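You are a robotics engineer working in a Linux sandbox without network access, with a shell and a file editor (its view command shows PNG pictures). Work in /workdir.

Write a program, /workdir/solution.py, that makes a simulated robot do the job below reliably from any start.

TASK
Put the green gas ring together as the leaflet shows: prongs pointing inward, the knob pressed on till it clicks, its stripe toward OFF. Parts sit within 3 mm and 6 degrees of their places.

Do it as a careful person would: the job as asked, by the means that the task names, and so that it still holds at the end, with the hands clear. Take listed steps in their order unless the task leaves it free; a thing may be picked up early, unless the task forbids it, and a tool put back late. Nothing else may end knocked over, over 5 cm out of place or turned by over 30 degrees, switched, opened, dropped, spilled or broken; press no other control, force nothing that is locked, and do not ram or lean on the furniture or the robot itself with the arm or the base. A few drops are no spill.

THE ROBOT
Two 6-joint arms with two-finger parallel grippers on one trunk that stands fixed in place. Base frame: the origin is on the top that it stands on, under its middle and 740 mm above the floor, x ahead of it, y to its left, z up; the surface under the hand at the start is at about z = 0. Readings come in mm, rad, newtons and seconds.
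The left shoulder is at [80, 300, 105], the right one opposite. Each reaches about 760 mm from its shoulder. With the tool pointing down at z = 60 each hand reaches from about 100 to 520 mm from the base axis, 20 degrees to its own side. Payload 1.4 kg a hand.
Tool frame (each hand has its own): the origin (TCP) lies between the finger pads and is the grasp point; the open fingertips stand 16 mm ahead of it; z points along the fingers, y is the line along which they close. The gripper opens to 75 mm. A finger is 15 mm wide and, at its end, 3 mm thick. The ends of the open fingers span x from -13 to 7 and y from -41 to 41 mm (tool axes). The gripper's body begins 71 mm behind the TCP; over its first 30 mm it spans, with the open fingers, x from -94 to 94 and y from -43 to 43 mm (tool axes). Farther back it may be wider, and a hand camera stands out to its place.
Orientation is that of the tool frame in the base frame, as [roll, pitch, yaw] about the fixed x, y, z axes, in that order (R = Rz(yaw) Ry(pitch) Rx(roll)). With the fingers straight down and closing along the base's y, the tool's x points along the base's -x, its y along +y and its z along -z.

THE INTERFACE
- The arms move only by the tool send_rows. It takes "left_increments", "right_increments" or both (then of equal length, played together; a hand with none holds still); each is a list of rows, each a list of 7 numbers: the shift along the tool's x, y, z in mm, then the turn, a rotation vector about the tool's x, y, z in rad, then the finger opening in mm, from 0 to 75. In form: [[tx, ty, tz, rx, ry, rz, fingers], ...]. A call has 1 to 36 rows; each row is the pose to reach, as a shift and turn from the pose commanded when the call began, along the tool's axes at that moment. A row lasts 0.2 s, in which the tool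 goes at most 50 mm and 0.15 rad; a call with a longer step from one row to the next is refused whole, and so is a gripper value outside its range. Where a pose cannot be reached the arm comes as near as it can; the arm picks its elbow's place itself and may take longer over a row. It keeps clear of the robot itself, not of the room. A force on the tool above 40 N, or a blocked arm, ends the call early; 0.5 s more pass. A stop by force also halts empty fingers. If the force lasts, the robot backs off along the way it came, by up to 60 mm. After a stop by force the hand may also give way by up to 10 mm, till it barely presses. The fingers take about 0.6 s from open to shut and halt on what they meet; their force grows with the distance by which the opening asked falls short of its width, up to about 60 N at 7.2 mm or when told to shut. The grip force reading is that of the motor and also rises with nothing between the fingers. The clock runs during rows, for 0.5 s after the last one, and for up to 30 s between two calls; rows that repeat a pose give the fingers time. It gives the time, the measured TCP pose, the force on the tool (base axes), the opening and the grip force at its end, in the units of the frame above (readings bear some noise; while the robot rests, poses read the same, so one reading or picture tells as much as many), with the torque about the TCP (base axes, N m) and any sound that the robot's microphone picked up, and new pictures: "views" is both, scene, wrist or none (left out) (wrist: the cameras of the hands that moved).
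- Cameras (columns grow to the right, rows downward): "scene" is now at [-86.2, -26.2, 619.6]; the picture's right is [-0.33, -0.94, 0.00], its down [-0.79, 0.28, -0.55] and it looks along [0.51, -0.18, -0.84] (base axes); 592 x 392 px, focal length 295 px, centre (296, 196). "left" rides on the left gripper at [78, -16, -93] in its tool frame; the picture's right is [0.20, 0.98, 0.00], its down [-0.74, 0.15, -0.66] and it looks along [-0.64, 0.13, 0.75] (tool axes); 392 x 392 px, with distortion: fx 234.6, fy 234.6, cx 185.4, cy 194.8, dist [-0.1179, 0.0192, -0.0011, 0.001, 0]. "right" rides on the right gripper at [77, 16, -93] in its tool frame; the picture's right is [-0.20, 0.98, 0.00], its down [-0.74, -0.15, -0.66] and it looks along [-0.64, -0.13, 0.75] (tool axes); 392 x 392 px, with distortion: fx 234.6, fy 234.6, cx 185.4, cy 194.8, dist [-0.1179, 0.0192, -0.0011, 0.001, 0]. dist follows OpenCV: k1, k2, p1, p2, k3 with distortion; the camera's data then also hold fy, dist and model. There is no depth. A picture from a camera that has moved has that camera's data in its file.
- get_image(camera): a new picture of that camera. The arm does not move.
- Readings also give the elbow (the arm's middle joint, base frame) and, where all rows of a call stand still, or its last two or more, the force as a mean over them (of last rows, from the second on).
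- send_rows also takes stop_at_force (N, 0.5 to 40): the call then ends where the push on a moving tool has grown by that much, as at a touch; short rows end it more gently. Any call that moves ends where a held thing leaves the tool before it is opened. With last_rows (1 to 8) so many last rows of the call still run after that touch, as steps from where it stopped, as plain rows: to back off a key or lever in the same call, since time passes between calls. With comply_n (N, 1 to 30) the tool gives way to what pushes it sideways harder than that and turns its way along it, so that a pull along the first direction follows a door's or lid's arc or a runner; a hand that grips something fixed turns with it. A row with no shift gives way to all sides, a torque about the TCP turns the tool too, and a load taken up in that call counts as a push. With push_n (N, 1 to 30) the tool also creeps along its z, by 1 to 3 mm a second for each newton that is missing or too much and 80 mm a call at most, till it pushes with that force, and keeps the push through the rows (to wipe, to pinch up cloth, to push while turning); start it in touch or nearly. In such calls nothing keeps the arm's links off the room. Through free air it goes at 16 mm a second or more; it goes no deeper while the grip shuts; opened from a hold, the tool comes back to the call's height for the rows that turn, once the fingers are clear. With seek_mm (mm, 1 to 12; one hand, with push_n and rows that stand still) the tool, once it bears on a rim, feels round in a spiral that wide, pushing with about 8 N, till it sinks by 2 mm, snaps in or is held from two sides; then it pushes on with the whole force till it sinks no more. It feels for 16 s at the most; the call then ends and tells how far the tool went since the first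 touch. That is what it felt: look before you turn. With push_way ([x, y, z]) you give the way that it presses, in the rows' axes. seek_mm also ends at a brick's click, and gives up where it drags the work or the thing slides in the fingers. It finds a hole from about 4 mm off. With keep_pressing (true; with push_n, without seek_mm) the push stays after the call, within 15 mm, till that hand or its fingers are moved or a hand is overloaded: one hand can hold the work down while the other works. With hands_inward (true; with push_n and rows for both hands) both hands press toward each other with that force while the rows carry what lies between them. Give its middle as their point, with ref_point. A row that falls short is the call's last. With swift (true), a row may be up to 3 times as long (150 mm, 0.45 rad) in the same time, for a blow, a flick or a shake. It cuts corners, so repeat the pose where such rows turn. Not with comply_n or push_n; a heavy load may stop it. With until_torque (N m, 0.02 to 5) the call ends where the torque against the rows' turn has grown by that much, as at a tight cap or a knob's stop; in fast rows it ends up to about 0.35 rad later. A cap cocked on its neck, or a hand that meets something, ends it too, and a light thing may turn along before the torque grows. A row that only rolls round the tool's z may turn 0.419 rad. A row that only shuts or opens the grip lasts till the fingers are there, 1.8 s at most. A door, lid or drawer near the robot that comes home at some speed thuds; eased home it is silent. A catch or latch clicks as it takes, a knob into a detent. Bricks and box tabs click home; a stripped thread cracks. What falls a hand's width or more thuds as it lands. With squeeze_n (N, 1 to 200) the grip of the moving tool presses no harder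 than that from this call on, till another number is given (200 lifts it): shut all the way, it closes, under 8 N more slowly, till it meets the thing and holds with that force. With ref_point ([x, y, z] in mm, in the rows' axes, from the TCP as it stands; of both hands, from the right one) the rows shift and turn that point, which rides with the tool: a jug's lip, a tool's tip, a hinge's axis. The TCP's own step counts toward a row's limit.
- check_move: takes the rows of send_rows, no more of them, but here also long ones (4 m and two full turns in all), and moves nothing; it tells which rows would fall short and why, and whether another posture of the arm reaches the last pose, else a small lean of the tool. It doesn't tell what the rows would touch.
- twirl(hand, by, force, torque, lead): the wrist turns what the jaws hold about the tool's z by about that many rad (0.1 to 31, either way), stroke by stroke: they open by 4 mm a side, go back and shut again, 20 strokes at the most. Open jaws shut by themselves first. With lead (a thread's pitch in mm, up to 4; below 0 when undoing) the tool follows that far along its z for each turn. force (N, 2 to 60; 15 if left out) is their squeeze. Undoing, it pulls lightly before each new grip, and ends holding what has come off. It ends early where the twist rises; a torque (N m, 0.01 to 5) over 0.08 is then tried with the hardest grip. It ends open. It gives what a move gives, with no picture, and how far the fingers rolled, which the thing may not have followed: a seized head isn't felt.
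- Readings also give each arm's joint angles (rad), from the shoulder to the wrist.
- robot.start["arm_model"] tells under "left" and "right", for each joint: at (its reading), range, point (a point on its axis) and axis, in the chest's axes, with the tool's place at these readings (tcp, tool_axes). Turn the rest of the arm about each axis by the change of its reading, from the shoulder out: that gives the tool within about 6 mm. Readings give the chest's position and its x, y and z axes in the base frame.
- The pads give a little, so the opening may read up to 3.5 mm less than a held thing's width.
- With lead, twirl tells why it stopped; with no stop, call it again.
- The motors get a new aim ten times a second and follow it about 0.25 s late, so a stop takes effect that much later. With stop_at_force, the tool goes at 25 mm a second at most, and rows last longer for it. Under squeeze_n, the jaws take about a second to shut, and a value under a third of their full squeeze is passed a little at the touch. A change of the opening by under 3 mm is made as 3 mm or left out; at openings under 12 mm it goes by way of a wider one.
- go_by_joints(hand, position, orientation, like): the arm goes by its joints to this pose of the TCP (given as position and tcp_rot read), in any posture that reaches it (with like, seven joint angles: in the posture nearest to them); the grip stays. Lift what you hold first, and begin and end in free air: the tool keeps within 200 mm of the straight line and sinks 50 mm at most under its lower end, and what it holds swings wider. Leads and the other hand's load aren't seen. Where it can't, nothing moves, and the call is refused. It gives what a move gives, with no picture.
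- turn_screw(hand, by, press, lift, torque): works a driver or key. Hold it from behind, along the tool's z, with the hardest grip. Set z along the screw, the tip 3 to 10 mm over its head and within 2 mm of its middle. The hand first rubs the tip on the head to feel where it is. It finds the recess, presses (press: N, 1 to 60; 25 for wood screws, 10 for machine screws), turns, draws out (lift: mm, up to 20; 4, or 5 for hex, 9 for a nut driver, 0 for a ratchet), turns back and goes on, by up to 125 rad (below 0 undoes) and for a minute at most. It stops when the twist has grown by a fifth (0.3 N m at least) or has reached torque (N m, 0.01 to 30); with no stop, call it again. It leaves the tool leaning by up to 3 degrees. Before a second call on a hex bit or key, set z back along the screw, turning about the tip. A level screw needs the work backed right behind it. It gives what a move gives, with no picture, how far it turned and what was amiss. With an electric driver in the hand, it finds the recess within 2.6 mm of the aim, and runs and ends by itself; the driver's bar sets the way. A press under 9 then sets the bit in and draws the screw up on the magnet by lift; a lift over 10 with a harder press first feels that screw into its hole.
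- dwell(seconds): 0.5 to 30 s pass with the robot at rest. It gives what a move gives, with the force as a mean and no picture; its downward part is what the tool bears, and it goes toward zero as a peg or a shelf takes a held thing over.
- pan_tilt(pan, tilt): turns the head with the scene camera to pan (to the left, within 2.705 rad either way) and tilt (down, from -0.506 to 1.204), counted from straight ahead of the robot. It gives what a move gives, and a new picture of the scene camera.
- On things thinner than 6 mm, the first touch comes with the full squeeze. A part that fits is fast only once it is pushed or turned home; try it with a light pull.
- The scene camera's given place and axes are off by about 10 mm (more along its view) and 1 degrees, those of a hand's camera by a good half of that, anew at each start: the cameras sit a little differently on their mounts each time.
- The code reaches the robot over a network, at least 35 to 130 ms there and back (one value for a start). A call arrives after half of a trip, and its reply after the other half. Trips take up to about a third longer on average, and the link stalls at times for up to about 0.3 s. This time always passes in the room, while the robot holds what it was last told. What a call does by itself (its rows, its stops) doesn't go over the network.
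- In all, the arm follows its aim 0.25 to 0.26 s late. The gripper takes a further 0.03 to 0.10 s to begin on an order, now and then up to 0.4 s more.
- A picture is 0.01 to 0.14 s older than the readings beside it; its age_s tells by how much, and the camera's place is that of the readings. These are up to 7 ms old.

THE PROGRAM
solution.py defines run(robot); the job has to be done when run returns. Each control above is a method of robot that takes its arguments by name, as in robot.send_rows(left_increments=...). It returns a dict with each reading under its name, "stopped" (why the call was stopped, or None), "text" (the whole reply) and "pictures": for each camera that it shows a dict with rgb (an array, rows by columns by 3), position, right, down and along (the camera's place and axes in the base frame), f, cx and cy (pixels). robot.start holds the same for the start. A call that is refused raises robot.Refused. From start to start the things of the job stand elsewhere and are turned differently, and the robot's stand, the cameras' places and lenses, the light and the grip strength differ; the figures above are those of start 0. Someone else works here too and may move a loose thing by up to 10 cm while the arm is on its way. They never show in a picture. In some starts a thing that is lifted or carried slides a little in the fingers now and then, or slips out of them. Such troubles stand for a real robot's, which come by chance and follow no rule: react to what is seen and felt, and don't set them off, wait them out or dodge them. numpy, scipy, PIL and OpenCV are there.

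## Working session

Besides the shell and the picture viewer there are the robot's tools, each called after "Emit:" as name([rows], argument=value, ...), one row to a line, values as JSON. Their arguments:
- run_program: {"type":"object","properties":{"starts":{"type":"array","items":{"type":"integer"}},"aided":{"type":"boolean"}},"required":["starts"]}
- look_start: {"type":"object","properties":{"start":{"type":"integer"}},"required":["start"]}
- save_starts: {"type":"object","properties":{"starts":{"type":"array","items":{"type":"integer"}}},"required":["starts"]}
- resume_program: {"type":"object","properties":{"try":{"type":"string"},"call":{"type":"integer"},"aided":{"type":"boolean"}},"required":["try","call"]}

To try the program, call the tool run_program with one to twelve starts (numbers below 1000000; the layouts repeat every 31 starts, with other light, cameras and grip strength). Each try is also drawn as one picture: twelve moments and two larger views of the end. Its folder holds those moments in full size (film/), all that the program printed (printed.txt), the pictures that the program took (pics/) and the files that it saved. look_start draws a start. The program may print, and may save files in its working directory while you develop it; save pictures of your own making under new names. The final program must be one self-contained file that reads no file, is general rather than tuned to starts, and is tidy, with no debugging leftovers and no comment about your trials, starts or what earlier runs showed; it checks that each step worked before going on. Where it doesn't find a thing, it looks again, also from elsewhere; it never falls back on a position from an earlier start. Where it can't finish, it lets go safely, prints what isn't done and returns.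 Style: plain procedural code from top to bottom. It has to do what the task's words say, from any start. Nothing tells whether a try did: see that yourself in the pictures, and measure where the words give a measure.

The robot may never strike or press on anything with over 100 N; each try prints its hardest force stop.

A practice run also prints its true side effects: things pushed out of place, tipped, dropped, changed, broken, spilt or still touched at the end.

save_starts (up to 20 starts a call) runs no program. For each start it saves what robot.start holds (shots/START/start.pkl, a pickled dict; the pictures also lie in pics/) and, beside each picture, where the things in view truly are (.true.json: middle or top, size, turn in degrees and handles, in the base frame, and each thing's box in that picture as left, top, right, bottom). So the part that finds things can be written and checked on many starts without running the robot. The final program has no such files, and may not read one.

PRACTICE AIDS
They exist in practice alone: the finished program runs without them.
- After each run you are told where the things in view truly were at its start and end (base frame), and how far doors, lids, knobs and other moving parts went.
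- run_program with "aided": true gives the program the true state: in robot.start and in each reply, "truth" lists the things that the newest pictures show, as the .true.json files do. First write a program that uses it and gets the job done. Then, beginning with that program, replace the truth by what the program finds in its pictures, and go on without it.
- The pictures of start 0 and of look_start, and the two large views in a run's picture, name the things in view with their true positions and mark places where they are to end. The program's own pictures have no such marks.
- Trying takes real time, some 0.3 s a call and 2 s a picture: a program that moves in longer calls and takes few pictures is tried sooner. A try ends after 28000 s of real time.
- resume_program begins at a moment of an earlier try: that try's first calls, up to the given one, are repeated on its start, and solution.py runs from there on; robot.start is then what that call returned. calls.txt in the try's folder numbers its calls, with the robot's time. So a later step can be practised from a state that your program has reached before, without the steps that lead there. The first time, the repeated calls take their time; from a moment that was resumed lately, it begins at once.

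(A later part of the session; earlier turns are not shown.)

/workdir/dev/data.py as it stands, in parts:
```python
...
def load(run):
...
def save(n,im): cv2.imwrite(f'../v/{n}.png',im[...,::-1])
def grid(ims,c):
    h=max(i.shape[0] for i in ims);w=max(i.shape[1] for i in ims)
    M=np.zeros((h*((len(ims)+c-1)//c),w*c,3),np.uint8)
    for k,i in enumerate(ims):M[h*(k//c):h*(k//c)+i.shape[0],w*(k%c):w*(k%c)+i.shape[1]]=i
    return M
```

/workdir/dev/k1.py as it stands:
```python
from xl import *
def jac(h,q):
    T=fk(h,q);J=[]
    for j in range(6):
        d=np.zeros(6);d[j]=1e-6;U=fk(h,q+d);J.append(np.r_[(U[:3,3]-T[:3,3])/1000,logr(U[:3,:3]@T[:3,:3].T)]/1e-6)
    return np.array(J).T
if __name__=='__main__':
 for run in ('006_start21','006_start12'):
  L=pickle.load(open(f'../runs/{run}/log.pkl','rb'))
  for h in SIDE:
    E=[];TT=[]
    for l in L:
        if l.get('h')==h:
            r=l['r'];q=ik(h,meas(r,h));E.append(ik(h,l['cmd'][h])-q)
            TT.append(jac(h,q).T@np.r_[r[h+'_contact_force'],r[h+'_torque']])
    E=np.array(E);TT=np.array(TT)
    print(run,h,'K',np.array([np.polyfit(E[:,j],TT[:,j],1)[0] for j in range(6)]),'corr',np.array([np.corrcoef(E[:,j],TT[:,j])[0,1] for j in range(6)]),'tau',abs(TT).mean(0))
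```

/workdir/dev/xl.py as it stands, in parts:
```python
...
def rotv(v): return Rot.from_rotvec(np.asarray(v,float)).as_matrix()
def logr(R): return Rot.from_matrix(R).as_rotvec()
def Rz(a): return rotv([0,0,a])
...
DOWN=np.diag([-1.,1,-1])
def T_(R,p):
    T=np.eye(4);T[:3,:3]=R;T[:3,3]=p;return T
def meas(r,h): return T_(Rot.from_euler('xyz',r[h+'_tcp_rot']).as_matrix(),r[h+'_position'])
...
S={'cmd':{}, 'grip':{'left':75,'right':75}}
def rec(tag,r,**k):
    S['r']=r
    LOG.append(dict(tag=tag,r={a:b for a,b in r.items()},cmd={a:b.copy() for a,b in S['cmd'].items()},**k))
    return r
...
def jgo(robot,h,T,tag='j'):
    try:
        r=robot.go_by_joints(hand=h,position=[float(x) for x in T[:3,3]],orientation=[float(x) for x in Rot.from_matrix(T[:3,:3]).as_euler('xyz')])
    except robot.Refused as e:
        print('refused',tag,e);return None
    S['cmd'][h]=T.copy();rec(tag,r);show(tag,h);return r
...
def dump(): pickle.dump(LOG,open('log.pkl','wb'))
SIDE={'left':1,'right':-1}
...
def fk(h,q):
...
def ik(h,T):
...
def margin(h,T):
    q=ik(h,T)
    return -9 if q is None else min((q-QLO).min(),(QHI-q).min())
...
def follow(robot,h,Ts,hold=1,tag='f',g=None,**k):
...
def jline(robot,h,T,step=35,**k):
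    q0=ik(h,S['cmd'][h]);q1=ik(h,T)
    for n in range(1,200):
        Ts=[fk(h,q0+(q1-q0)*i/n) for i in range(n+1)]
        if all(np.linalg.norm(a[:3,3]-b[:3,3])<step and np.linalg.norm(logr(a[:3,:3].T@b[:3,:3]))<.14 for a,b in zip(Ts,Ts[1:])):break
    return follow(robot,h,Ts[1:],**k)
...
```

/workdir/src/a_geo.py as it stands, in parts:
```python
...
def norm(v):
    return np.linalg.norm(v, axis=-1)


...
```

```bash
cd /workdir/dev; cat > k2.py <<'E'
from k1 import *
from data import *
L=pickle.load(open('../runs/007_start12/log.pkl','rb'))
for i,l in enumerate(L):
    if l['r']['stopped']:
        r=l['r'];print(r['right_position'],r['right_tcp_rot'],r['right_contact_force'],r['right_joint angles'],L[i-1]['r'].get('right_position'),l['cmd']['right'][:3,3])
for run,h in (('007_start21','left'),):
    L=pickle.load(open(f'../runs/{run}/log.pkl','rb'))
    H=[l for l in L if l['tag']=='hyst' and l['h']==h]
    q0=ik(h,H[0]['cmd'][h])
    for l in H:
        r=l['r'];q=ik(h,meas(r,h));qc=ik(h,l['cmd'][h])
        print('%5.2f'%np.degrees(qc-q0)[1],np.degrees(q-q0)*[1,1,-1,1,1,1],np.degrees(qc-q)*[1,1,-1,1,1,1],jac(h,q).T@np.r_[r[h+'_contact_force'],r[h+'_torque']])
D=[d for d in load('007_start21') if d['tag']=='fingers']
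ims=[cv2.resize(np.clip(d['p']['rgb'][120:,:]*1.6,0,255).astype(np.uint8),None,fx=2.4,fy=2.4,interpolation=cv2.INTER_CUBIC) for d in (D[7],D[10],D[12],D[14])]
save('a',grid(ims,2))
print([d['r'][d['h']+'_gripper_width'] for d in D])
E
python3 k2.py
```

```text
[262.6, -239.6, 33.9] [2.743, -0.085, 2.918] [0.6, -0.4, 0.1] [-0.061, -0.002, 0.0, 2.274, 0.887, 1.166, 0.176] [261.7, -250.5, 78.3] [ 247.62 -168.5    62.52]
 0.00 [ 4.65  4.08  5.5   1.37 -5.69 -4.1 ] [-4.65 -4.08 -5.5  -1.37  5.69  4.1 ] [-0.24  0.53  0.24 -0.15  0.1   0.04]
 0.10 [ 4.68  3.92  5.4   1.23 -5.66 -4.06] [-4.62 -3.82 -5.3  -1.13  5.76  4.16] [-0.25  0.84  0.79  0.09  0.13 -0.03]
 0.20 [ 4.68  3.95  5.45  1.26 -5.66 -4.06] [-4.56 -3.75 -5.25 -1.06  5.86  4.26] [ 0.14  0.51  0.33 -0.08 -0.15  0.07]
 0.30 [ 4.68  3.96  5.48  1.28 -5.66 -4.06] [-4.5  -3.66 -5.18 -0.98  5.96  4.36] [-0.26  0.27  0.16 -0.01  0.06  0.03]
 0.40 [ 4.7   3.91  5.84  1.25 -5.55 -4.01] [-4.46 -3.51 -5.44 -0.85  5.95  4.41] [-0.54  0.77  1.08  0.39  0.29 -0.1 ]
 0.50 [ 4.7   3.92  5.87  1.27 -5.55 -4.01] [-4.4  -3.42 -5.37 -0.77  6.05  4.51] [-0.42  0.58  0.81  0.27  0.23 -0.06]
 0.60 [ 5.11  4.03  6.16  1.32 -4.84 -3.88] [-4.75 -3.43 -5.56 -0.72  5.44  4.48] [-0.06  0.77  2.01  1.2   0.05 -0.1 ]
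 0.70 [ 5.09  3.99  6.15  1.27 -5.01 -4.  ] [-4.67 -3.29 -5.45 -0.57  5.71  4.7 ] [-0.44  0.2   0.24  0.04  0.24 -0.11]
 0.80 [ 5.09  3.99  6.15  1.27 -5.01 -4.  ] [-4.61 -3.19 -5.35 -0.47  5.81  4.8 ] [-0.26  0.61  0.69  0.15  0.16 -0.06]
 0.90 [ 5.09  3.99  6.18  1.29 -5.01 -4.  ] [-4.55 -3.09 -5.28 -0.39  5.91  4.9 ] [-0.36  0.17  0.38  0.22  0.15 -0.07]
 1.00 [ 5.36  3.96  6.34  1.27 -4.79 -3.89] [-4.76 -2.96 -5.34 -0.27  5.79  4.89] [-0.23  0.74  1.38  0.69  0.15 -0.07]
 1.10 [ 5.4   3.96  6.83  1.38 -4.67 -3.67] [-4.74 -2.86 -5.73 -0.28  5.77  4.77] [-0.08  0.09  0.16  0.04  0.03 -0.07]
 1.20 [ 5.4   3.96  6.83  1.38 -4.67 -3.67] [-4.68 -2.76 -5.63 -0.18  5.87  4.87] [-0.27  0.04  0.41  0.3   0.14 -0.04]
 1.30 [ 5.4   3.96  6.83  1.38 -4.67 -3.67] [-4.62 -2.66 -5.53 -0.08  5.97  4.97] [ 0.03  0.23  0.71  0.43 -0.02 -0.03]
 1.40 [ 5.79  4.14  7.15  1.68 -3.99 -3.3 ] [-4.95 -2.74 -5.75 -0.28  5.39  4.7 ] [-0.41  1.04  2.74  1.62  0.24 -0.13]
 1.50 [ 5.83  4.11  7.14  1.63 -3.99 -3.27] [-4.93 -2.61 -5.64 -0.13  5.49  4.77] [-0.51  0.41  1.26  0.78  0.26 -0.11]
 1.60 [ 5.83  4.11  7.14  1.63 -3.99 -3.27] [-4.87 -2.51 -5.54 -0.03  5.59  4.87] [-0.23  0.53  1.32  0.78  0.12 -0.05]
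 1.40 [ 5.79  4.1   7.11  1.61 -4.   -3.3 ] [-4.95 -2.7  -5.71 -0.21  5.4   4.7 ] [-0.09  0.24  0.4   0.11  0.05 -0.07]
 1.20 [ 5.61  4.02  7.03  1.53 -4.15 -3.36] [-4.89 -2.82 -5.83 -0.33  5.35  4.56] [-0.37 -0.34 -0.72 -0.4   0.19 -0.05]
 1.00 [ 5.66  4.13  7.16  1.67 -4.15 -3.43] [-5.06 -3.13 -6.16 -0.67  5.15  4.43] [-0.05 -0.18 -0.44 -0.3   0.04 -0.01]
 0.80 [ 5.66  4.13  7.16  1.67 -4.15 -3.43] [-5.18 -3.33 -6.36 -0.87  4.95  4.23] [ 0.   -0.23 -0.6  -0.39 -0.01 -0.02]
 0.60 [ 5.67  3.98  6.77  1.46 -4.3  -3.53] [-5.31 -3.38 -6.17 -0.86  4.9   4.13] [-0.02  0.12  0.15  0.03 -0.04  0.07]
 0.40 [ 5.55  4.02  6.83  1.5  -4.34 -3.65] [-5.31 -3.62 -6.43 -1.1   4.74  4.05] [-0.07  0.12 -0.38 -0.43  0.06  0.  ]
 0.20 [ 5.47  3.78  6.47  1.19 -4.57 -3.88] [-5.35 -3.58 -6.27 -0.99  4.77  4.08] [ 0.03 -0.41 -1.45 -0.95 -0.02  0.02]
 0.00 [ 5.45  3.78  6.44  1.17 -4.57 -3.9 ] [-5.45 -3.78 -6.44 -1.17  4.57  3.9 ] [ 0.14 -0.33 -1.34 -0.93 -0.1   0.04]
-0.20 [ 5.39  3.59  6.11  1.01 -4.77 -4.12] [-5.51 -3.79 -6.31 -1.21  4.57  3.92] [ 0.21 -0.24 -1.35 -1.04 -0.15  0.1 ]
-0.40 [ 5.45  3.57  6.12  1.01 -4.64 -4.05] [-5.69 -3.97 -6.52 -1.41  4.24  3.65] [ 0.2  -0.28 -1.13 -0.8  -0.06  0.01]
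-0.60 [ 5.01  3.39  5.95  0.91 -5.45 -4.47] [-5.37 -3.99 -6.55 -1.51  4.85  3.87] [ 0.17 -0.2  -1.39 -1.1  -0.11  0.07]
-0.80 [ 5.05  2.65  5.02  0.19 -5.39 -4.62] [-5.53 -3.45 -5.82 -0.99  4.59  3.82] [ 0.   -0.27 -0.11  0.12  0.03  0.05]
-1.00 [ 5.05  2.65  5.02  0.19 -5.39 -4.62] [-5.65 -3.65 -6.02 -1.19  4.39  3.62] [ 0.13 -0.26 -1.02 -0.67 -0.08  0.07]
-1.20 [ 4.66  2.59  4.92  0.16 -5.99 -4.99] [-5.38 -3.79 -6.12 -1.36  4.79  3.79] [ 0.14 -0.37 -1.18 -0.73 -0.07  0.08]
-1.40 [ 4.54  2.03  4.39 -0.39 -6.15 -5.22] [-5.38 -3.43 -5.79 -1.01  4.75  3.82] [ 0.27 -1.03 -2.75 -1.74 -0.2   0.09]
-1.60 [ 4.55  2.16  4.51 -0.28 -6.14 -5.27] [-5.51 -3.76 -6.11 -1.32  4.54  3.67] [ 0.19 -0.29 -1.   -0.63 -0.1   0.07]
-1.20 [ 4.54  2.14  4.47 -0.32 -6.11 -5.18] [-5.26 -3.34 -5.67 -0.88  4.91  3.98] [ 0.22  0.39  0.31 -0.05 -0.11  0.06]
-0.80 [ 4.78  2.1   4.46 -0.33 -5.97 -5.1 ] [-5.26 -2.9  -5.26 -0.47  5.17  4.3 ] [ 0.13 -0.15 -0.29 -0.13 -0.06  0.02]
-0.40 [ 4.79  2.22  4.66 -0.24 -6.02 -4.94] [-5.03 -2.62 -5.06 -0.16  5.62  4.54] [ 0.22  0.73  1.27  0.57 -0.09  0.01]
 0.00 [ 4.92  2.55  5.09  0.01 -5.67 -4.71] [-4.92 -2.55 -5.09 -0.01  5.67  4.71] [-0.11  0.48  1.49  0.94  0.04 -0.05]
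 0.40 [ 4.95  2.56  5.2   0.11 -5.44 -4.42] [-4.71 -2.16 -4.8   0.29  5.84  4.82] [-0.16  0.35  1.08  0.68  0.11 -0.1 ]
 0.80 [ 5.46  3.11  5.79  0.64 -4.79 -3.85] [-4.98 -2.31 -4.99  0.16  5.59  4.65] [-0.2   0.32  1.39  0.99  0.12 -0.08]
 1.20 [ 5.45  3.6   6.28  1.04 -4.83 -3.72] [-4.73 -2.4  -5.08  0.16  6.03  4.92] [ 0.03  0.57  1.51  0.86  0.01 -0.08]
 1.60 [ 5.91  3.65  6.38  1.22 -4.07 -3.13] [-4.95 -2.05 -4.78  0.38  5.67  4.73] [-0.39  0.86  1.82  0.96  0.23 -0.14]
 1.60 [ 5.94  3.56  6.3   1.11 -4.06 -3.04] [-4.98 -1.96 -4.7   0.49  5.66  4.64] [-0.39  0.52  1.38  0.8   0.26 -0.13]
 1.60 [ 5.97  3.65  6.42  1.2  -4.08 -3.13] [-5.01 -2.05 -4.82  0.4   5.68  4.73] [-0.21  0.56  1.12  0.56  0.11 -0.06]
 1.60 [ 5.97  3.68  6.47  1.23 -4.08 -3.13] [-5.01 -2.08 -4.87  0.37  5.68  4.73] [-0.21  0.35  0.96  0.56  0.12 -0.08]
[74.9, 60.0, 45.1, 30.0, 14.9, 0.0, 74.4, 74.4, 59.5, 44.4, 29.5, 14.4, 0.0, 74.6, 74.9, 60.0, 45.1, 30.0, 14.9, 0.0, 74.9]
```

View /workdir/v/a.png

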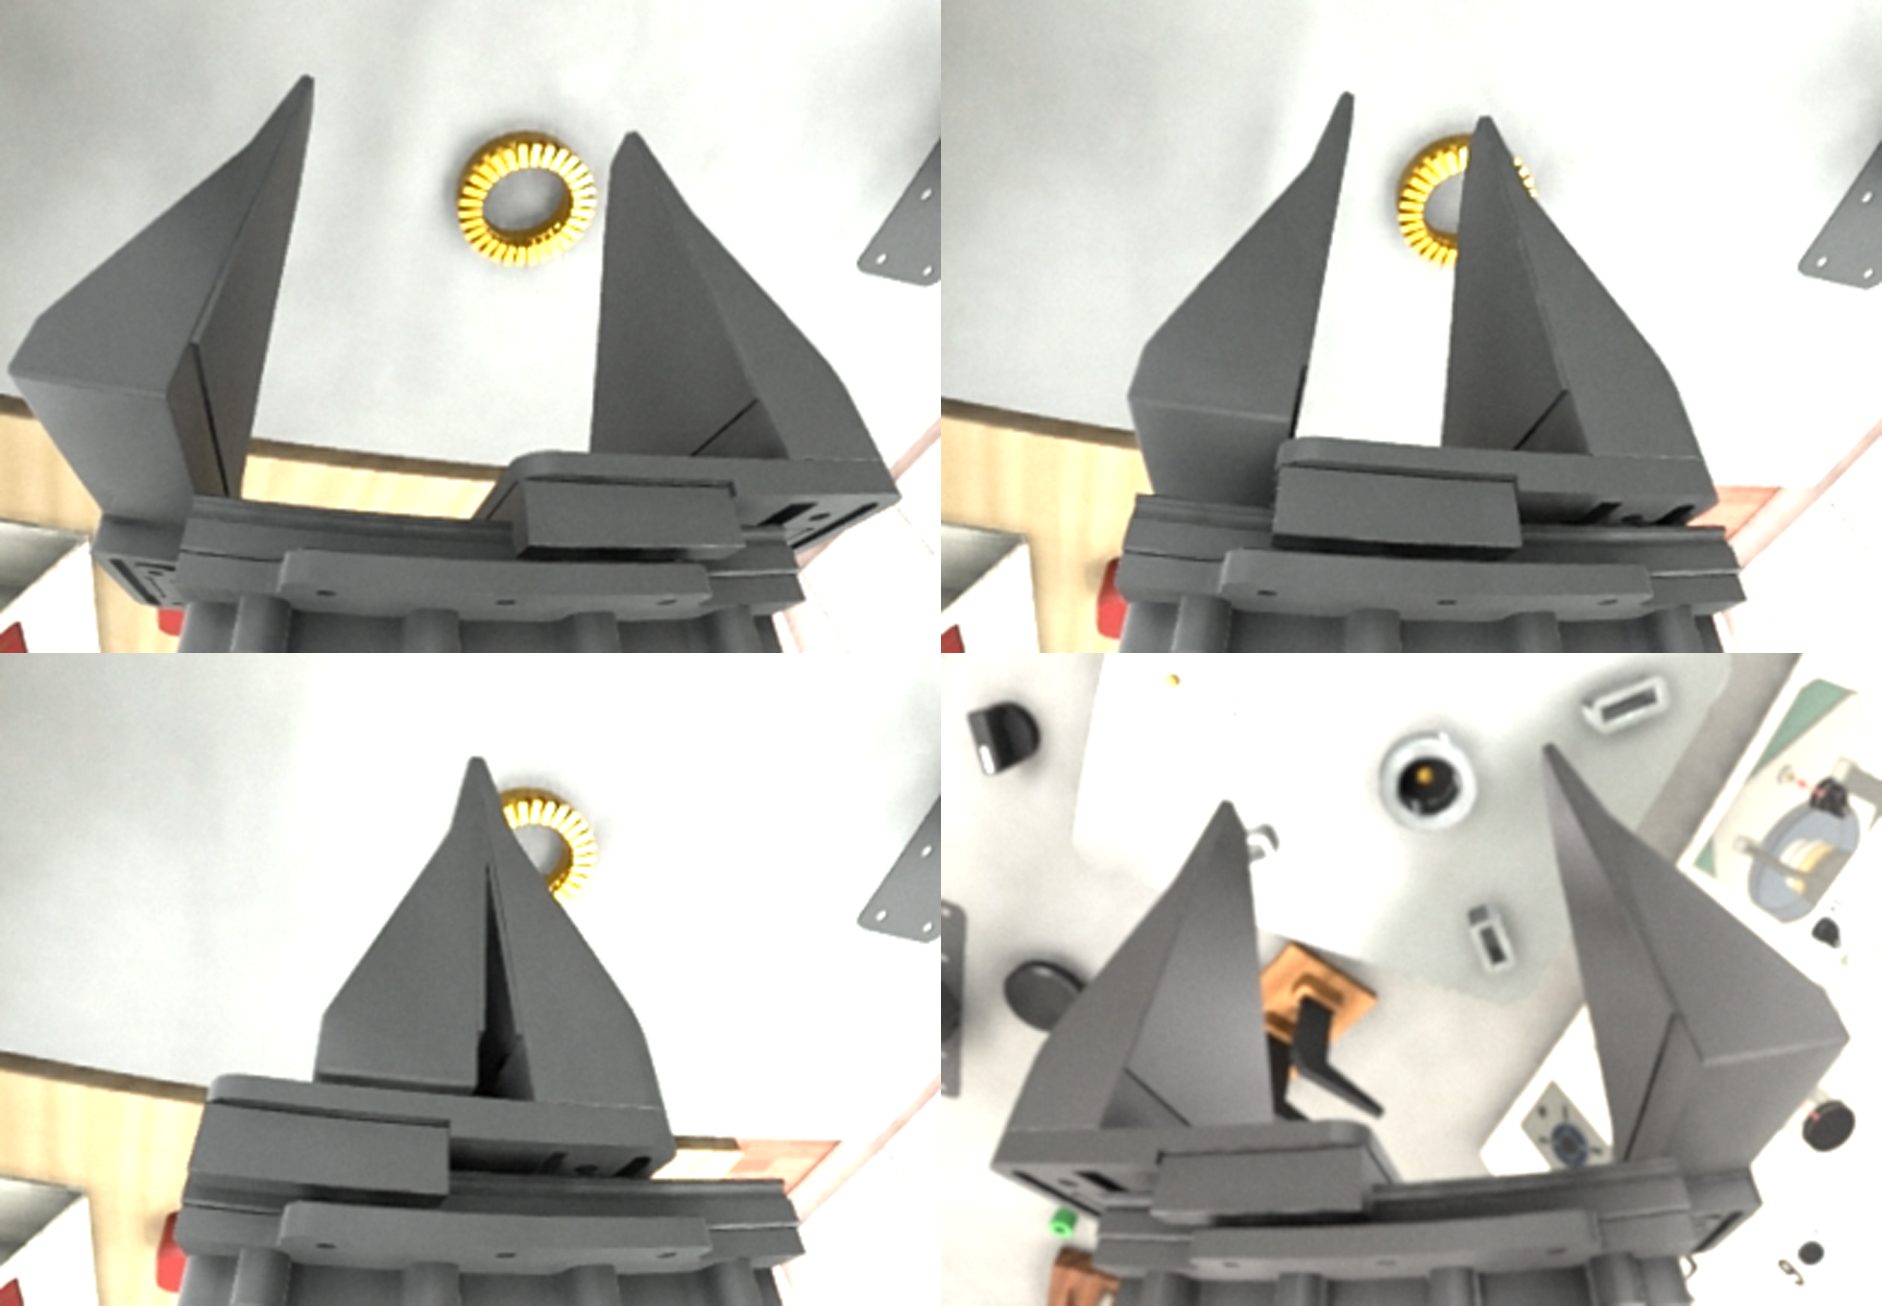

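```bash
cd /workdir/dev; cat > k3.py <<'E'
from k1 import *
for run in ('007_start21','007_start12'):
  L=pickle.load(open(f'../runs/{run}/log.pkl','rb'))
  for h in SIDE:
    last=np.zeros(6)
    for i,l in enumerate(L):
        if l.get('h')==h:
            r=l['r'];M=meas(r,h);C=l['cmd'][h]
            e=np.r_[M[:3,3]-C[:3,3],np.degrees(logr(M[:3,:3]@C[:3,:3].T))]
            if abs(e-last)[:3].max()>14 or abs(e-last)[3:].max()>4.5:
                print(run,h,i,r['time_s'],e,np.array(r[h+'_joint angles']),[x for x in r['text'].split('\n') if not x.startswith(('left_','right_','chest','head','time'))][:3])
            last=e
E
python3 k3.py | cut -c1-420 | head -24
```

```text
007_start21 left 57 58.9 [-0.34  0.88 -9.8   0.44  0.89 -0.65] [0.03 0.35 0.   1.52 1.5  1.4  1.46] ["left joints allow a turn about the tool's z of: [0.698, -0.524]"]
007_start21 left 107 126.0 [ 1.94 -2.06 22.04 -0.37 -0.9  -0.22] [ 1.2  -0.95  0.    2.51  1.1   1.44 -1.22] ["left hand out of reach, approached as far as the arm can: row 2 (row 2: the arm would meet the robot's body; short by 17.0 mm and 0.0 rad)", "left joints allow a turn about the tool's z of: [0.175, -0.698]"]
007_start21 left 118 140.4 [ -5.56  -1.33  15.9   -4.1   -4.25 -11.71] [ 0.68 -0.13  0.    2.    1.52  1.28  1.16] ['left hand out of reach, approached as far as the arm can: row 12 (row 12: joint 4 at its end (1 is at the shoulder); short by 3.0 mm and 0.07 rad)', "left joints allow a turn about the tool's z of: [2.967, 0.0]"]
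007_start21 left 122 145.6 [ 34.44 -33.62   8.2   -4.    -2.18 -10.76] [-0.4   0.15  0.    1.66  1.4   1.29 -0.24] ["left joints allow a turn about the tool's z of: [1.92, -2.443]"]
007_start21 left 172 204.2 [ 19.6  -34.8    7.4   -4.25  -0.7  -10.25] [-0.03 -0.01  0.    1.54  1.31  1.44 -0.18] ["left joints allow a turn about the tool's z of: [1.92, -2.269]"]
007_start21 right 265 304.6 [-0.66  0.73 25.89 -0.06  0.63 -0.44] [ 0.78 -0.5   0.    2.34  1.26  1.7   0.19] ["right hand out of reach, approached as far as the arm can: row 2 (row 2: the arm would meet the robot's body; short by 23.0 mm and 0.0 rad)", "right joints allow a turn about the tool's z of: [0.873, 0.0]"]
007_start21 right 268 307.9 [  0.65   2.91  23.8   -2.41  -2.49 -15.01] [ 0.7  -0.51  0.    2.1   1.52  1.55 -0.67] ['right hand out of reach, approached as far as the arm can: row 7 (row 7: joint 4 at its end (1 is at the shoulder); short by 2.0 mm and 0.14 rad)', "right joints allow a turn about the tool's z of: [1.745, 0.0]"]
007_start21 right 272 311.7 [  2.73 -14.59  20.4    4.84  -9.54  91.9 ] [ 0.62 -0.51  0.    2.12  1.52  1.54 -0.36] ['right hand out of reach, approached as far as the arm can: row 4 (row 4: joint 4 at its end (1 is at the shoulder); short by 5.0 mm and 0.14 rad)', "right joints allow a turn about the tool's z of: [1.047, -0.175]"]
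007_start21 right 276 315.9 [ 8.05 -0.09 17.9   4.4  -3.9  20.55] [ 0.67 -0.61  0.    2.16  1.52  1.54 -0.98] ['right hand out of reach, approached as far as the arm can: row 6 (row 6: joint 4 at its end (1 is at the shoulder); short by 3.0 mm and 0.14 rad)', "right joints allow a turn about the tool's z of: [2.618, 0.0]"]
007_start21 right 277 316.8 [ 4.95 -2.09 61.52  3.88 -2.74 20.6 ] [ 0.67 -0.61  0.    2.22  1.49  1.54 -0.98] ["right hand out of reach, approached as far as the arm can: row 1 (row 1: the arm would meet the robot's body; short by 15.0 mm and 0.0 rad)", "right joints allow a turn about the tool's z of: [2.443, -0.524]"]
007_start21 right 279 317.7 [ 6.15 -0.99 16.2   4.23 -3.35 20.86] [ 0.67 -0.61  0.    2.17  1.52  1.54 -0.98] ['right hand out of reach, approached as far as the arm can: row 1 (row 1: joint 4 at its end (1 is at the shoulder); short by 14.0 mm and 0.0 rad)', "right joints allow a turn about the tool's z of: [2.443, 0.0]"]
007_start21 right 280 318.6 [  0.04 -10.3   16.4    2.67  -8.88  -0.25] [ 0.68 -0.6   0.    2.17  1.52  1.54 -1.02] ['right hand out of reach, approached as far as the arm can: row 1 (row 1: joint 4 at its end (1 is at the shoulder); short by 2.0 mm and 0.052 rad)', "right joints allow a turn about the tool's z of: [2.618, 0.0]"]
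007_start21 right 288 327.8 [  4.82 -17.78  19.1    2.77  -9.57  36.13] [ 0.01 -0.57  0.    2.17  1.52  1.42  0.47] ["right hand out of reach, approached as far as the arm can: row 4 (row 4: the arm would meet the robot's body; short by 2.0 mm and 0.07 rad)", "right joints allow a turn about the tool's z of: [0.0, -1.92]"]
007_start21 right 289 328.6 [  3.02 -17.58  58.56   2.83  -8.99  35.96] [ 0.01 -0.57  0.    2.18  1.51  1.42  0.48] ["right hand out of reach, approached as far as the arm can: row 1 (row 1: the arm would meet the robot's body; short by 18.0 mm and 0.0 rad)", "right joints allow a turn about the tool's z of: [0.0, -1.92]"]
007_start21 right 291 329.5 [  1.92 -17.38  17.4    2.95  -8.7   35.96] [ 0.01 -0.57  0.    2.18  1.52  1.42  0.48] ['right hand out of reach, approached as far as the arm can: row 1 (row 1: joint 4 at its end (1 is at the shoulder); short by 18.0 mm and 0.0 rad)', "right joints allow a turn about the tool's z of: [0.0, -2.094]"]
007_start21 right 292 331.6 [ 21.22 -24.82  16.4    2.65  -9.32  35.29] [-0.2  -0.69  0.    2.21  1.52  1.22 -0.55] ["right joints allow a turn about the tool's z of: [0.0, 0.0]"]
007_start21 right 293 332.4 [ 17.52 -22.22  49.91   3.39  -8.49  35.54] [-0.19 -0.71  0.    2.29  1.47  1.22 -0.54] ["right hand out of reach, approached as far as the arm can: row 1 (row 1: the arm would meet the robot's body; short by 6.0 mm and 0.0 rad)", "right joints allow a turn about the tool's z of: [0.0, -0.524]"]
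007_start21 right 295 333.4 [ 17.62 -23.72  13.     2.99  -8.79  35.47] [-0.2  -0.7   0.    2.22  1.52  1.22 -0.55] ['right hand out of reach, approached as far as the arm can: row 1 (row 1: joint 4 at its end (1 is at the shoulder); short by 6.0 mm and 0.0 rad)', "right joints allow a turn about the tool's z of: [0.175, -0.524]"]
007_start21 right 296 334.8 [-14.62  -8.7   21.1    3.77  -8.09  35.88] [ 0.41 -0.54  0.    2.12  1.47  1.51  0.42] ["right joints allow a turn about the tool's z of: [1.047, -2.269]"]
007_start21 right 300 339.8 [13.55  0.88 18.7   9.08  5.11 -8.52] [ 0.45 -0.88  0.    2.24  1.45  1.53 -0.47] ["right hand out of reach, approached as far as the arm can: row 8 (row 8: the arm would meet the robot's body; short by 3.0 mm and 0.07 rad)", "right joints allow a turn about the tool's z of: [0.524, 0.0]"]
007_start21 right 301 340.6 [13.45  0.98 77.13  8.99  5.1  -8.43] [ 0.45 -0.89  0.    2.24  1.45  1.53 -0.47] ["right hand out of reach, approached as far as the arm can: row 1 (row 1: the arm would meet the robot's body; short by 29.0 mm and 0.0 rad)", "right joints allow a turn about the tool's z of: [0.524, 0.0]"]
007_start21 right 303 341.6 [14.55 -4.42 40.7   8.71  5.27 -8.63] [ 0.38 -0.84  0.    2.13  1.52  1.51 -0.54] ['right hand out of reach, approached as far as the arm can: row 1 (row 1: joint 4 at its end (1 is at the shoulder); short by 3.0 mm and 0.0 rad)', "right joints allow a turn about the tool's z of: [0.698, -0.175]"]
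007_start21 right 304 345.2 [ 46.29 -14.12  69.1    7.58   5.71  -9.08] [ 1.19 -0.31  0.    1.82  1.42  1.46 -1.82] ["right joints allow a turn about the tool's z of: [4.189, -0.175]"]
007_start21 right 332 374.6 [ 23.72 -23.82  66.8   16.84  11.8  -47.12] [ 1.06 -0.05  0.    1.59  1.52  1.32 -0.64] ['right hand out of reach, approached as far as the arm can: row 4 (row 4: joint 4 at its end (1 is at the shoulder); short by 3.0 mm and 0.07 rad)', "right joints allow a turn about the tool's z of: [2.269, -1.222]"]Traceback (most recent call last):
  File "/workdir/dev/k3.py", line 11, in <module>
    print(run,h,i,r['time_s'],e,np.array(r[h+'_joint angles']),[x for x in r['text'].split('\n') if not x.startswith(('left_','right_','chest','head','time'))][:3])
    ~~~~~^^^^^^^^^^^^^^^^^^^^^^^^^^^^^^^^^^^^^^^^^^^^^^^^^^^^^^^^^^^^^^^^^^^^^^^^^^^^^^^^^^^^^^^^^^^^^^^^^^^^^^^^^^^^^^^^^^^^^^^^^^^^^^^^^^^^^^^^^^^^^^^^^^^^^^^^^^^
BrokenPipeError: [Errno 32] Broken pipe
```

```bash
cd /workdir/dev; cat > e5.py <<'E'
def chk(robot,h,Ts):
    Ci=np.linalg.inv(S['cmd'][h]);rows=[]
    for T in Ts:
        D=Ci@T;rows.append([*map(float,D[:3,3]),*map(float,logr(D[:3,:3])),75.])
    return robot.check_move(**{h+'_increments':rows})
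def run(robot):
    rec('start',robot.start)
    rng=np.random.default_rng(int(abs(robot.start['left_position'][2])*1000))
    for h in SIDE:jgo(robot,h,T_(DOWN,[330,330*SIDE[h],140]))
    h='left'
    for T0 in (T_(Rz(-.5)@DOWN,[340,80,120]),T_(Rz(.7)@DOWN,[300,300,120])):
        jline(robot,h,T0);q0=ik(h,T0)
        s=np.array([.6,1,-1,1,1,1])
        for mode in range(7):
            for k in range(7):
                q=q0+np.radians(rng.uniform(-.3,.3,6))
                pre=[fk(h,q0+np.radians(rng.uniform(-1.5,1.5,6)))]*2
                if mode==0:A=[-2,-2,-1,0,0]
                if mode==1:A=[-2,-2,-1.67,-1.33,-1,-.67,-.33,0,0]
                if mode==2:A=[-2,-2]+list(np.linspace(-1.5,0,13))+[0]
                if mode==3:A=[-1.5,-1.5,1.2,1.2,-1,-1,.85,.85,-.7,-.7,.55,.55,-.4,-.4,.25,.25,0,0]
                if mode==4:A=[-2,2,-1.8,1.6,-1.4,1.3,-1.2,1.1,-1,.9,-.8,.7,-.6,.5,-.4,.3,0,0]
                if mode==5:A=[-3,-3,-3,0,0]
                if mode==6:A=[-3,-3,-1.5,-.8,-.4,-.2,-.1,0,0]
                follow(robot,h,pre+[fk(h,q+np.radians(a)*s) for a in A],tag=f'm{mode}',hold=0)
        for step in (2,4):
          for rep in range(2):
            U=T0.copy();U[2,3]+=15
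            follow(robot,h,[fk(h,ik(h,U)-np.radians(2)*np.array([.6,0,0,0,1,1]))]*2+[U]*2,tag='top')
            for z in np.arange(15,-14,-step):
                U[2,3]=T0[2,3]+z;follow(robot,h,[U.copy()],hold=0,tag=f'd{step}')
    jline(robot,h,T_(DOWN,[330,330,140]))
    r=chk(robot,h,[T_(DOWN,[200,330,100]),T_(DOWN,[130,330,30]),T_(DOWN,[250,330,30])]);print(r)
    r=chk(robot,h,[T_(DOWN,[200,330,100])]);print(r)
    r=chk(robot,h,[T_(DOWN,[200,330,-30])]);print(r)
    dump()
E
cat xl.py e5.py > ../solution.py
```

```text
(no output)
```

Emit:
run_program(starts=[21], aided=true)

```text
start 21: the program ran to its end; ended at 424 s after 206 calls; force stops 0; side effects: none; picture: runs/008_start21/film.png
truly, at the start (base frame, mm): gas ring body middle [312.0, 5.0, 37.0], turned -90.0 degrees; enamel drip dish middle [345.0, 230.0, 10.0], turned -107.0 degrees; burner head middle [122.0, 123.0, 16.0], turned 67.0 degrees; brass flame ring middle [287.0, 400.0, 7.0], turned -124.0 degrees; burner cap middle [159.0, -242.0, 8.0], turned 44.0 degrees; iron pot prong middle [344.0, -169.0, 44.0], turned 162.0 degrees; iron pot prong middle [332.0, -207.0, 44.0], turned 162.0 degrees; iron pot prong middle [320.0, -245.0, 44.0], turned 162.0 degrees; iron pot prong middle [307.0, -283.0, 44.0], turned 162.0 degrees; gas ring knob middle [112.0, -70.0, 14.0], turned -155.0 degrees; support rack middle [307.0, -220.0, 12.0], turned -108.0 degrees; wooden plunger middle [370.0, -485.0, 29.0], turned -90.0 degrees; drain plate middle [275.0, -485.0, 6.0], turned -90.0 degrees; leaflet middle [588.0, -63.0, 133.0], turned -89.0 degrees; rubber buffer middle [197.0, -520.0, 8.0], turned 90.0 degrees; press bar middle [380.0, -685.0, 7.0], turned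 -90.0 degrees
truly, at the end (base frame, mm): gas ring body middle [312.0, 5.0, 37.0], turned -90.0 degrees; enamel drip dish middle [345.0, 230.0, 10.0], turned -107.0 degrees; burner head middle [122.0, 123.0, 16.0], turned 67.0 degrees; brass flame ring middle [287.0, 400.0, 7.0], turned -124.0 degrees; burner cap middle [159.0, -242.0, 8.0], turned 44.0 degrees; iron pot prong middle [344.0, -169.0, 44.0], turned 162.0 degrees; iron pot prong middle [332.0, -207.0, 44.0], turned 162.0 degrees; iron pot prong middle [320.0, -245.0, 44.0], turned 162.0 degrees; iron pot prong middle [307.0, -283.0, 44.0], turned 162.0 degrees; gas ring knob middle [112.0, -70.0, 14.0], turned -155.0 degrees; support rack middle [307.0, -220.0, 12.0], turned -108.0 degrees; wooden plunger middle [370.0, -485.0, 29.0], turned -90.0 degrees; drain plate middle [275.0, -485.0, 6.0], turned -90.0 degrees; leaflet middle [588.0, -63.0, 133.0], turned -89.0 degrees; press bar middle [380.0, -685.0, 7.0], turned -90.0 degrees; tofu press base middle [255.0, -685.0, 67.0], turned -90.0 degrees
left hand would fall short': "row 1 (row 1: the arm would meet the robot's body; short by 43.0 mm and 0.0 rad; no clear posture reaches the last pose from here; it does with the tool turned by [-0.192, 0.192, 0.0] rad about the base axes)", 'truth': [{'name': 'gas ring body', 'centre': [312.0, 5.0, 37.0], 'size': [206.0, 270.0, 74.0], 'yaw': -90.0, 'tilt': 0, 'foot_top_z': [0.0, 74.0]}, {'name': 'enamel drip dish', 'centre': [345.0, 230.0, 10.0], 'size': [132.0, 132.0, 19.0], 'yaw': -107.0, 'tilt': 0, 'foot_top_z': [0.0, 19.0]}, {'name': 'burner head', 'centre': [122.0, 123.0, 16.0], 'size': [54.0, 54.0, 31.0], 'yaw': 67.0, 'tilt': 0, 'foot_top_z': [0.0, 31.0]}, {'name': 'brass flame ring', 'centre':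 [287.0, 400.0, 7.0], 'size': [54.0, 54.0, 14.0], 'yaw': -124.0, 'tilt': 0, 'foot_top_z': [0.0, 14.0]}, {'name': 'burner cap', 'centre': [159.0, -242.0, 8.0], 'size': [57.0, 57.0, 17.0], 'yaw': 44.0, 'tilt': 0, 'foot_top_z': [0.0, 17.0]}, {'name': 'iron pot prong', 'centre': [344.0, -169.0, 44.0], 'size': [62.0, 6.0, 68.0], 'yaw': 162.0, 'tilt': 0, 'foot_top_z': [10.0, 78.0]}, {'name': 'iron pot prong', 'centre': [332.0, -207.0, 44.0], 'size': [62.0, 6.0, 68.0], 'yaw': 162.0, 'tilt': 0, 'foot_top_z': [10.0, 78.0]}, {'name': 'iron pot prong', 'centre': [320.0, -245.0, 44.0], 'size': [62.0, 6.0, 68.0], 'yaw': 162.0, 'tilt': 0, 'foot_top_z': [10.0, 78.0]}, {'name': 'iron pot prong', 'centre': [307.0, -283.0, 44.0], 'size': [62.0, 6.0, 68.0], 'yaw': 162.0, 'tilt': 0, 'foot_top_z': [10.0, 78.0]}, {'name': 'gas ring knob', 'centre': [112.0, -70.0, 14.0], 'size': [34.0, 34.0, 27.0], 'yaw': -155.0, 'tilt': 0, 'foot_top_z': [0.0, 27.0]}, {'name': 'support rack', 'centre': [307.0, -220.0, 12.0], 'size': [155.0, 68.0, 24.0], 'yaw': -108.0, 'tilt': 0, 'foot_top_z': [0.0, 24.0]}, {'name': 'wooden plunger', 'centre': [370.0, -485.0, 29.0], 'size': [97.0, 57.0, 58.0], 'yaw': -90.0, 'tilt': 0, 'foot_top_z': [0.0, 58.0]}, {'name': 'drain plate', 'centre': [275.0, -485.0, 6.0], 'size': [97.0, 57.0, 12.0], 'yaw': -90.0, 'tilt': 0, 'foot_top_z': [0.0, 12.0]}, {'name': 'rubber buffer', 'centre': [197.0, -520.0, 8.0], 'size': [22.0, 22.0, 16.0], 'yaw': 90.0, 'tilt': 0, 'foot_top_z': [0.0, 16.0]}, {'name': 'leaflet', 'centre': [588.0, -63.0, 133.0], 'size': [420.0, 193.0, 265.0], 'yaw': -89.0, 'tilt': 0, 'foot_top_z': [0.0, 265.0]}, {'name': 'press bar', 'centre': [380.0, -685.0, 7.0], 'size': [208.0, 28.0, 14.0], 'yaw': -90.0, 'tilt': 0, 'foot_top_z': [0.0, 14.0]}], 'pictures': {}}
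```

```bash
cd /workdir/dev; sed "s/'truth'.*//" ../runs/008_start21/printed.txt | cut -c1-700; cat > k4.py <<'E'
from k1 import *
L=pickle.load(open('../runs/008_start21/log.pkl','rb'));h='left'
for m in range(7):
    H=[l for l in L if l['tag']==f'm{m}']
    for G in (H[:7],H[7:]):
        e=np.array([np.r_[meas(l['r'],h)[:3,3]-l['cmd'][h][:3,3]] for l in G])
        q=np.array([np.degrees(ik(h,l['cmd'][h])-ik(h,meas(l['r'],h))) for l in G])
        print(m,e.mean(0),e.std(0),q.mean(0),q.std(0))
for t in ('d2','d4'):
    H=[l for l in L if l['tag']==t];n=len(H)//4
    for k in (0,3):
        e=np.array([np.r_[meas(l['r'],h)[:3,3]-l['cmd'][h][:3,3]] for l in H[k*n:k*n+n]])
        print(t);print(np.round(e.T,1))
E
python3 k4.py
```

```text
{'stopped': None, 'text': "left hand would fall short: row 2, 3 (row 2: the arm would meet the robot's body; short by 76.0 mm and 0.0 rad; another posture of the arm reaches the last pose)", 'left hand would fall short': "row 2, 3 (row 2: the arm would meet the robot's body; short by 76.0 mm and 0.0 rad; another posture of the arm reaches the last pose)", 
{'stopped': None, 'text': 'every row is in reach', 'every row is in reach': '', 
{'stopped': None, 'text': "left hand would fall short: row 1 (row 1: the arm would meet the robot's body; short by 43.0 mm and 0.0 rad; no clear posture reaches the last pose from here; it does with the tool turned by [-0.192, 0.192, 0.0] rad about the base axes)", 'left hand would fall short': "row 1 (row 1: the arm would meet the robot's body; short by 43.0 mm and 0.0 rad; no clear posture reaches the last pose from here; it does with the tool turned by [-0.192, 0.192, 0.0] rad about the base axes)", 
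0 [0.1  0.93 0.47] [0.4  0.32 0.49] [ 0.33  0.72 -0.89  0.74  0.54  0.46] [0.05 0.09 0.16 0.16 0.09 0.1 ]
0 [-0.36 -0.38 -0.94] [0.25 0.39 0.2 ] [ 0.25  0.54 -0.74  0.72  0.55  0.38] [0.11 0.12 0.13 0.11 0.11 0.15]
1 [0.22 0.45 0.61] [0.18 0.34 0.77] [ 0.32  0.7  -0.82  0.76  0.64  0.47] [0.06 0.11 0.15 0.11 0.1  0.11]
1 [ 0.33 -0.49 -1.15] [0.5  0.25 0.29] [ 0.22  0.38 -0.63  0.76  0.57  0.36] [0.12 0.18 0.16 0.12 0.14 0.12]
2 [0.7  0.5  1.17] [0.38 0.3  0.38] [ 0.38  0.59 -0.54  0.59  0.67  0.51] [0.06 0.14 0.19 0.13 0.13 0.13]
2 [ 0.12 -0.46 -1.22] [0.41 0.42 0.19] [ 0.25  0.41 -0.68  0.78  0.63  0.51] [0.1  0.13 0.16 0.13 0.18 0.06]
3 [-0.33 -0.21 -0.21] [0.5  0.39 0.7 ] [-0.06 -0.   -0.05  0.02  0.02  0.07] [0.08 0.1  0.22 0.15 0.11 0.09]
3 [-0.16 -0.25 -1.4 ] [0.34 0.43 0.26] [-0.1  -0.13 -0.2   0.16 -0.08 -0.08] [0.06 0.12 0.13 0.08 0.07 0.09]
4 [-0.47 -0.18 -1.13] [0.48 0.22 0.43] [-0.04 -0.12 -0.11  0.03  0.06  0.02] [0.04 0.08 0.16 0.05 0.12 0.12]
4 [-0.22 -0.35 -1.01] [0.34 0.11 0.07] [-0.1  -0.11 -0.14  0.08 -0.04 -0.09] [0.05 0.07 0.06 0.08 0.08 0.12]
5 [0.5  0.62 1.95] [0.46 0.36 1.12] [ 0.29  0.8  -0.64  0.64  0.46  0.42] [0.11 0.18 0.11 0.11 0.15 0.08]
5 [-0.61  0.13 -0.89] [0.33 0.23 0.31] [ 0.3   0.58 -0.76  0.69  0.46  0.41] [0.07 0.12 0.06 0.11 0.08 0.12]
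6 [0.27 0.1  1.01] [0.44 0.28 0.33] [ 0.27  0.65 -0.65  0.67  0.6   0.4 ] [0.05 0.2  0.22 0.16 0.09 0.13]
6 [ 0.28 -0.49 -0.96] [0.57 0.33 0.55] [ 0.27  0.42 -0.63  0.75  0.67  0.45] [0.07 0.17 0.26 0.18 0.05 0.13]
d2
[[ 1.   1.5  0.7  0.3 -1.  -0.5 -0.8 -0.9 -0.6 -0.5 -0.7 -1.  -0.9 -0.6 -0.4]
 [ 0.2 -0.3  0.1  0.4  0.3  0.1  0.1  0.4  0.2  0.   0.   0.7  0.  -0.5 -0.2]
 [ 1.   2.8  3.5  4.9  3.9  4.7  4.2  3.2  4.1  3.5  2.5  1.9  2.2  2.3  2.1]]
d2
[[ 0.9  1.3  1.3  0.4 -0.5 -1.  -0.7 -0.1 -1.1 -0.5 -0.3  0.  -0.4 -0.8 -0.4]
 [ 0.5  0.5  0.5  0.3  0.3  0.2  0.   0.2  0.   0.   0.   0.2 -0.1 -0.3  0. ]
 [-2.1 -0.3  1.7  2.3  2.4  2.4  2.2  2.6  1.8  2.4  3.4  3.9  2.3  3.   3.1]]
d4
[[ 0.9  0.8 -0.6  0.  -0.4 -0.5 -0.4 -0.5]
 [ 0.7  0.2  1.1  0.5  0.7  0.9  0.7  1. ]
 [-1.8  1.6  0.5  1.5 -0.6 -0.6 -0.7 -1.6]]
d4
[[ 1.   1.1 -0.1 -1.  -0.5 -0.5 -0.3 -0.7]
 [-0.2 -0.2 -0.3 -0.3 -0.7 -0.8 -0.8 -0.7]
 [-1.4  2.2  3.4  3.   3.5  4.1  3.5  3.6]]
```

```bash
cd /workdir/dev; cat >> xl.py <<'E'
def chk(robot,h,Ts):
    Ci=np.linalg.inv(S['cmd'][h]);rows=[]
    for T in Ts:
        D=Ci@T;rows.append([*map(float,D[:3,3]),*map(float,logr(D[:3,:3])),float(S['grip'][h])])
    return robot.check_move(**{h+'_increments':rows})['text']
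def jpath(h,A,B,step=35):
    q0=ik(h,A);q1=ik(h,B)
    for n in range(1,200):
        Ts=[fk(h,q0+(q1-q0)*i/n) for i in range(n+1)]
        if all(np.linalg.norm(a[:3,3]-b[:3,3])<step and np.linalg.norm(logr(a[:3,:3].T@b[:3,:3]))<.14 for a,b in zip(Ts,Ts[1:])):break
    return Ts[1:]
E
cat > e6.py <<'E'
def run(robot):
    rec('start',robot.start)
    rng=np.random.default_rng(int(abs(robot.start['left_position'][2])*1000))
    for h in SIDE:jgo(robot,h,T_(DOWN,[330,330*SIDE[h],140]))
    h='left'
    def sh(T,d):
        U=T.copy();U[:3,3]+=d;return U
    for T0 in (T_(Rz(-.5)@DOWN,[340,80,120]),):
        jline(robot,h,T0)
        for ax in ([.8,-.6,0],[.6,.8,0]):
            for a in list(np.arange(0,6,.5))+list(np.arange(6,-4,-.5)):
                follow(robot,h,[sh(T0,a*np.array(ax))],hold=0,tag='ramp')
        for mode in range(5):
            for k in range(8):
                T=sh(T0,rng.uniform(-1,1,3))
                pre=[sh(T0,rng.uniform(-8,8,3))]*2
                d=np.array([.2,-1.4,0]);z=np.array([0,0,1.])
                if mode==0:A=[6*d+12*z]*2+[a*(6*d+12*z) for a in (.75,.5,.25,0,0)]
                if mode==1:A=[6*d+12*z]*2+[a*z for a in (12,12,9,6,3,0,0)]
                if mode==2:A=[a*d for a in (-8,8,-7,6,-5,4.5,-4,3.5,-3,2.5,-2,1.5,-1,0,0)]
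                if mode==3:A=[a*d+k*z for a,k in zip((-7,6,-5,4,-3,2,-1,0,0),(12,10.5,9,7.5,6,4.5,3,0,0))]
                if mode==4:A=[a*z for a in (12,12,9,6,3,0,0)]
                follow(robot,h,pre+[sh(T,a) for a in A],tag=f'm{mode}',hold=0)
    jline(robot,h,T_(DOWN,[330,330,140]))
    out=[]
    for h in SIDE:
        n=0
        while n<500:
            az=rng.uniform(-2.3,2.3);r=rng.uniform(60,330)
            R=Rz(az)@rotv([*rng.normal(0,.25,2),0])@Rz(rng.uniform(-2.2,2.2))@DOWN
            T=T_(R,[60+r*np.cos(az),300*SIDE[h]+r*np.sin(az),rng.choice([15,rng.uniform(10,200)])])
            if margin(h,T)<.02:continue
            n+=1;P=jpath(h,S['cmd'][h],T);P=P[::-3][::-1]
            try:out.append((h,T,len(P),chk(robot,h,P)))
            except robot.Refused as e:out.append((h,T,0,str(e)))
    pickle.dump(out,open('chk.pkl','wb'))
    dump()
E
cat xl.py e6.py > ../solution.py
```

```text
(no output)
```

Emit:
run_program(starts=[21])

```text
start 21: the program ran to its end; ended at 307 s after 1108 calls; force stops 0; side effects: none; picture: runs/009_start21/film.png
truly, at the start (base frame, mm): gas ring body middle [312.0, 5.0, 37.0], turned -90.0 degrees; enamel drip dish middle [345.0, 230.0, 10.0], turned -107.0 degrees; burner head middle [122.0, 123.0, 16.0], turned 67.0 degrees; brass flame ring middle [287.0, 400.0, 7.0], turned -124.0 degrees; burner cap middle [159.0, -242.0, 8.0], turned 44.0 degrees; iron pot prong middle [344.0, -169.0, 44.0], turned 162.0 degrees; iron pot prong middle [332.0, -207.0, 44.0], turned 162.0 degrees; iron pot prong middle [320.0, -245.0, 44.0], turned 162.0 degrees; iron pot prong middle [307.0, -283.0, 44.0], turned 162.0 degrees; gas ring knob middle [112.0, -70.0, 14.0], turned -155.0 degrees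; support rack middle [307.0, -220.0, 12.0], turned -108.0 degrees; wooden plunger middle [370.0, -485.0, 29.0], turned -90.0 degrees; drain plate middle [275.0, -485.0, 6.0], turned -90.0 degrees; leaflet middle [588.0, -63.0, 133.0], turned -89.0 degrees; rubber buffer middle [197.0, -520.0, 8.0], turned 90.0 degrees; press bar middle [380.0, -685.0, 7.0], turned -90.0 degrees
truly, at the end (base frame, mm): gas ring body middle [312.0, 5.0, 37.0], turned -90.0 degrees; enamel drip dish middle [345.0, 230.0, 10.0], turned -107.0 degrees; burner head middle [122.0, 123.0, 16.0], turned 67.0 degrees; brass flame ring middle [287.0, 400.0, 7.0], turned -124.0 degrees; burner cap middle [159.0, -242.0, 8.0], turned 44.0 degrees; iron pot prong middle [344.0, -169.0, 44.0], turned 162.0 degrees; iron pot prong middle [332.0, -207.0, 44.0], turned 162.0 degrees; iron pot prong middle [320.0, -245.0, 44.0], turned 162.0 degrees; iron pot prong middle [307.0, -283.0, 44.0], turned 162.0 degrees; gas ring knob middle [112.0, -70.0, 14.0], turned -155.0 degrees; support rack middle [307.0, -220.0, 12.0], turned -108.0 degrees; wooden plunger middle [370.0, -485.0, 29.0], turned -90.0 degrees; drain plate middle [275.0, -485.0, 6.0], turned -90.0 degrees; leaflet middle [588.0, -63.0, 133.0], turned -89.0 degrees; press bar middle [380.0, -685.0, 7.0], turned -90.0 degrees; tofu press base middle [255.0, -685.0, 67.0], turned -90.0 degrees
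```

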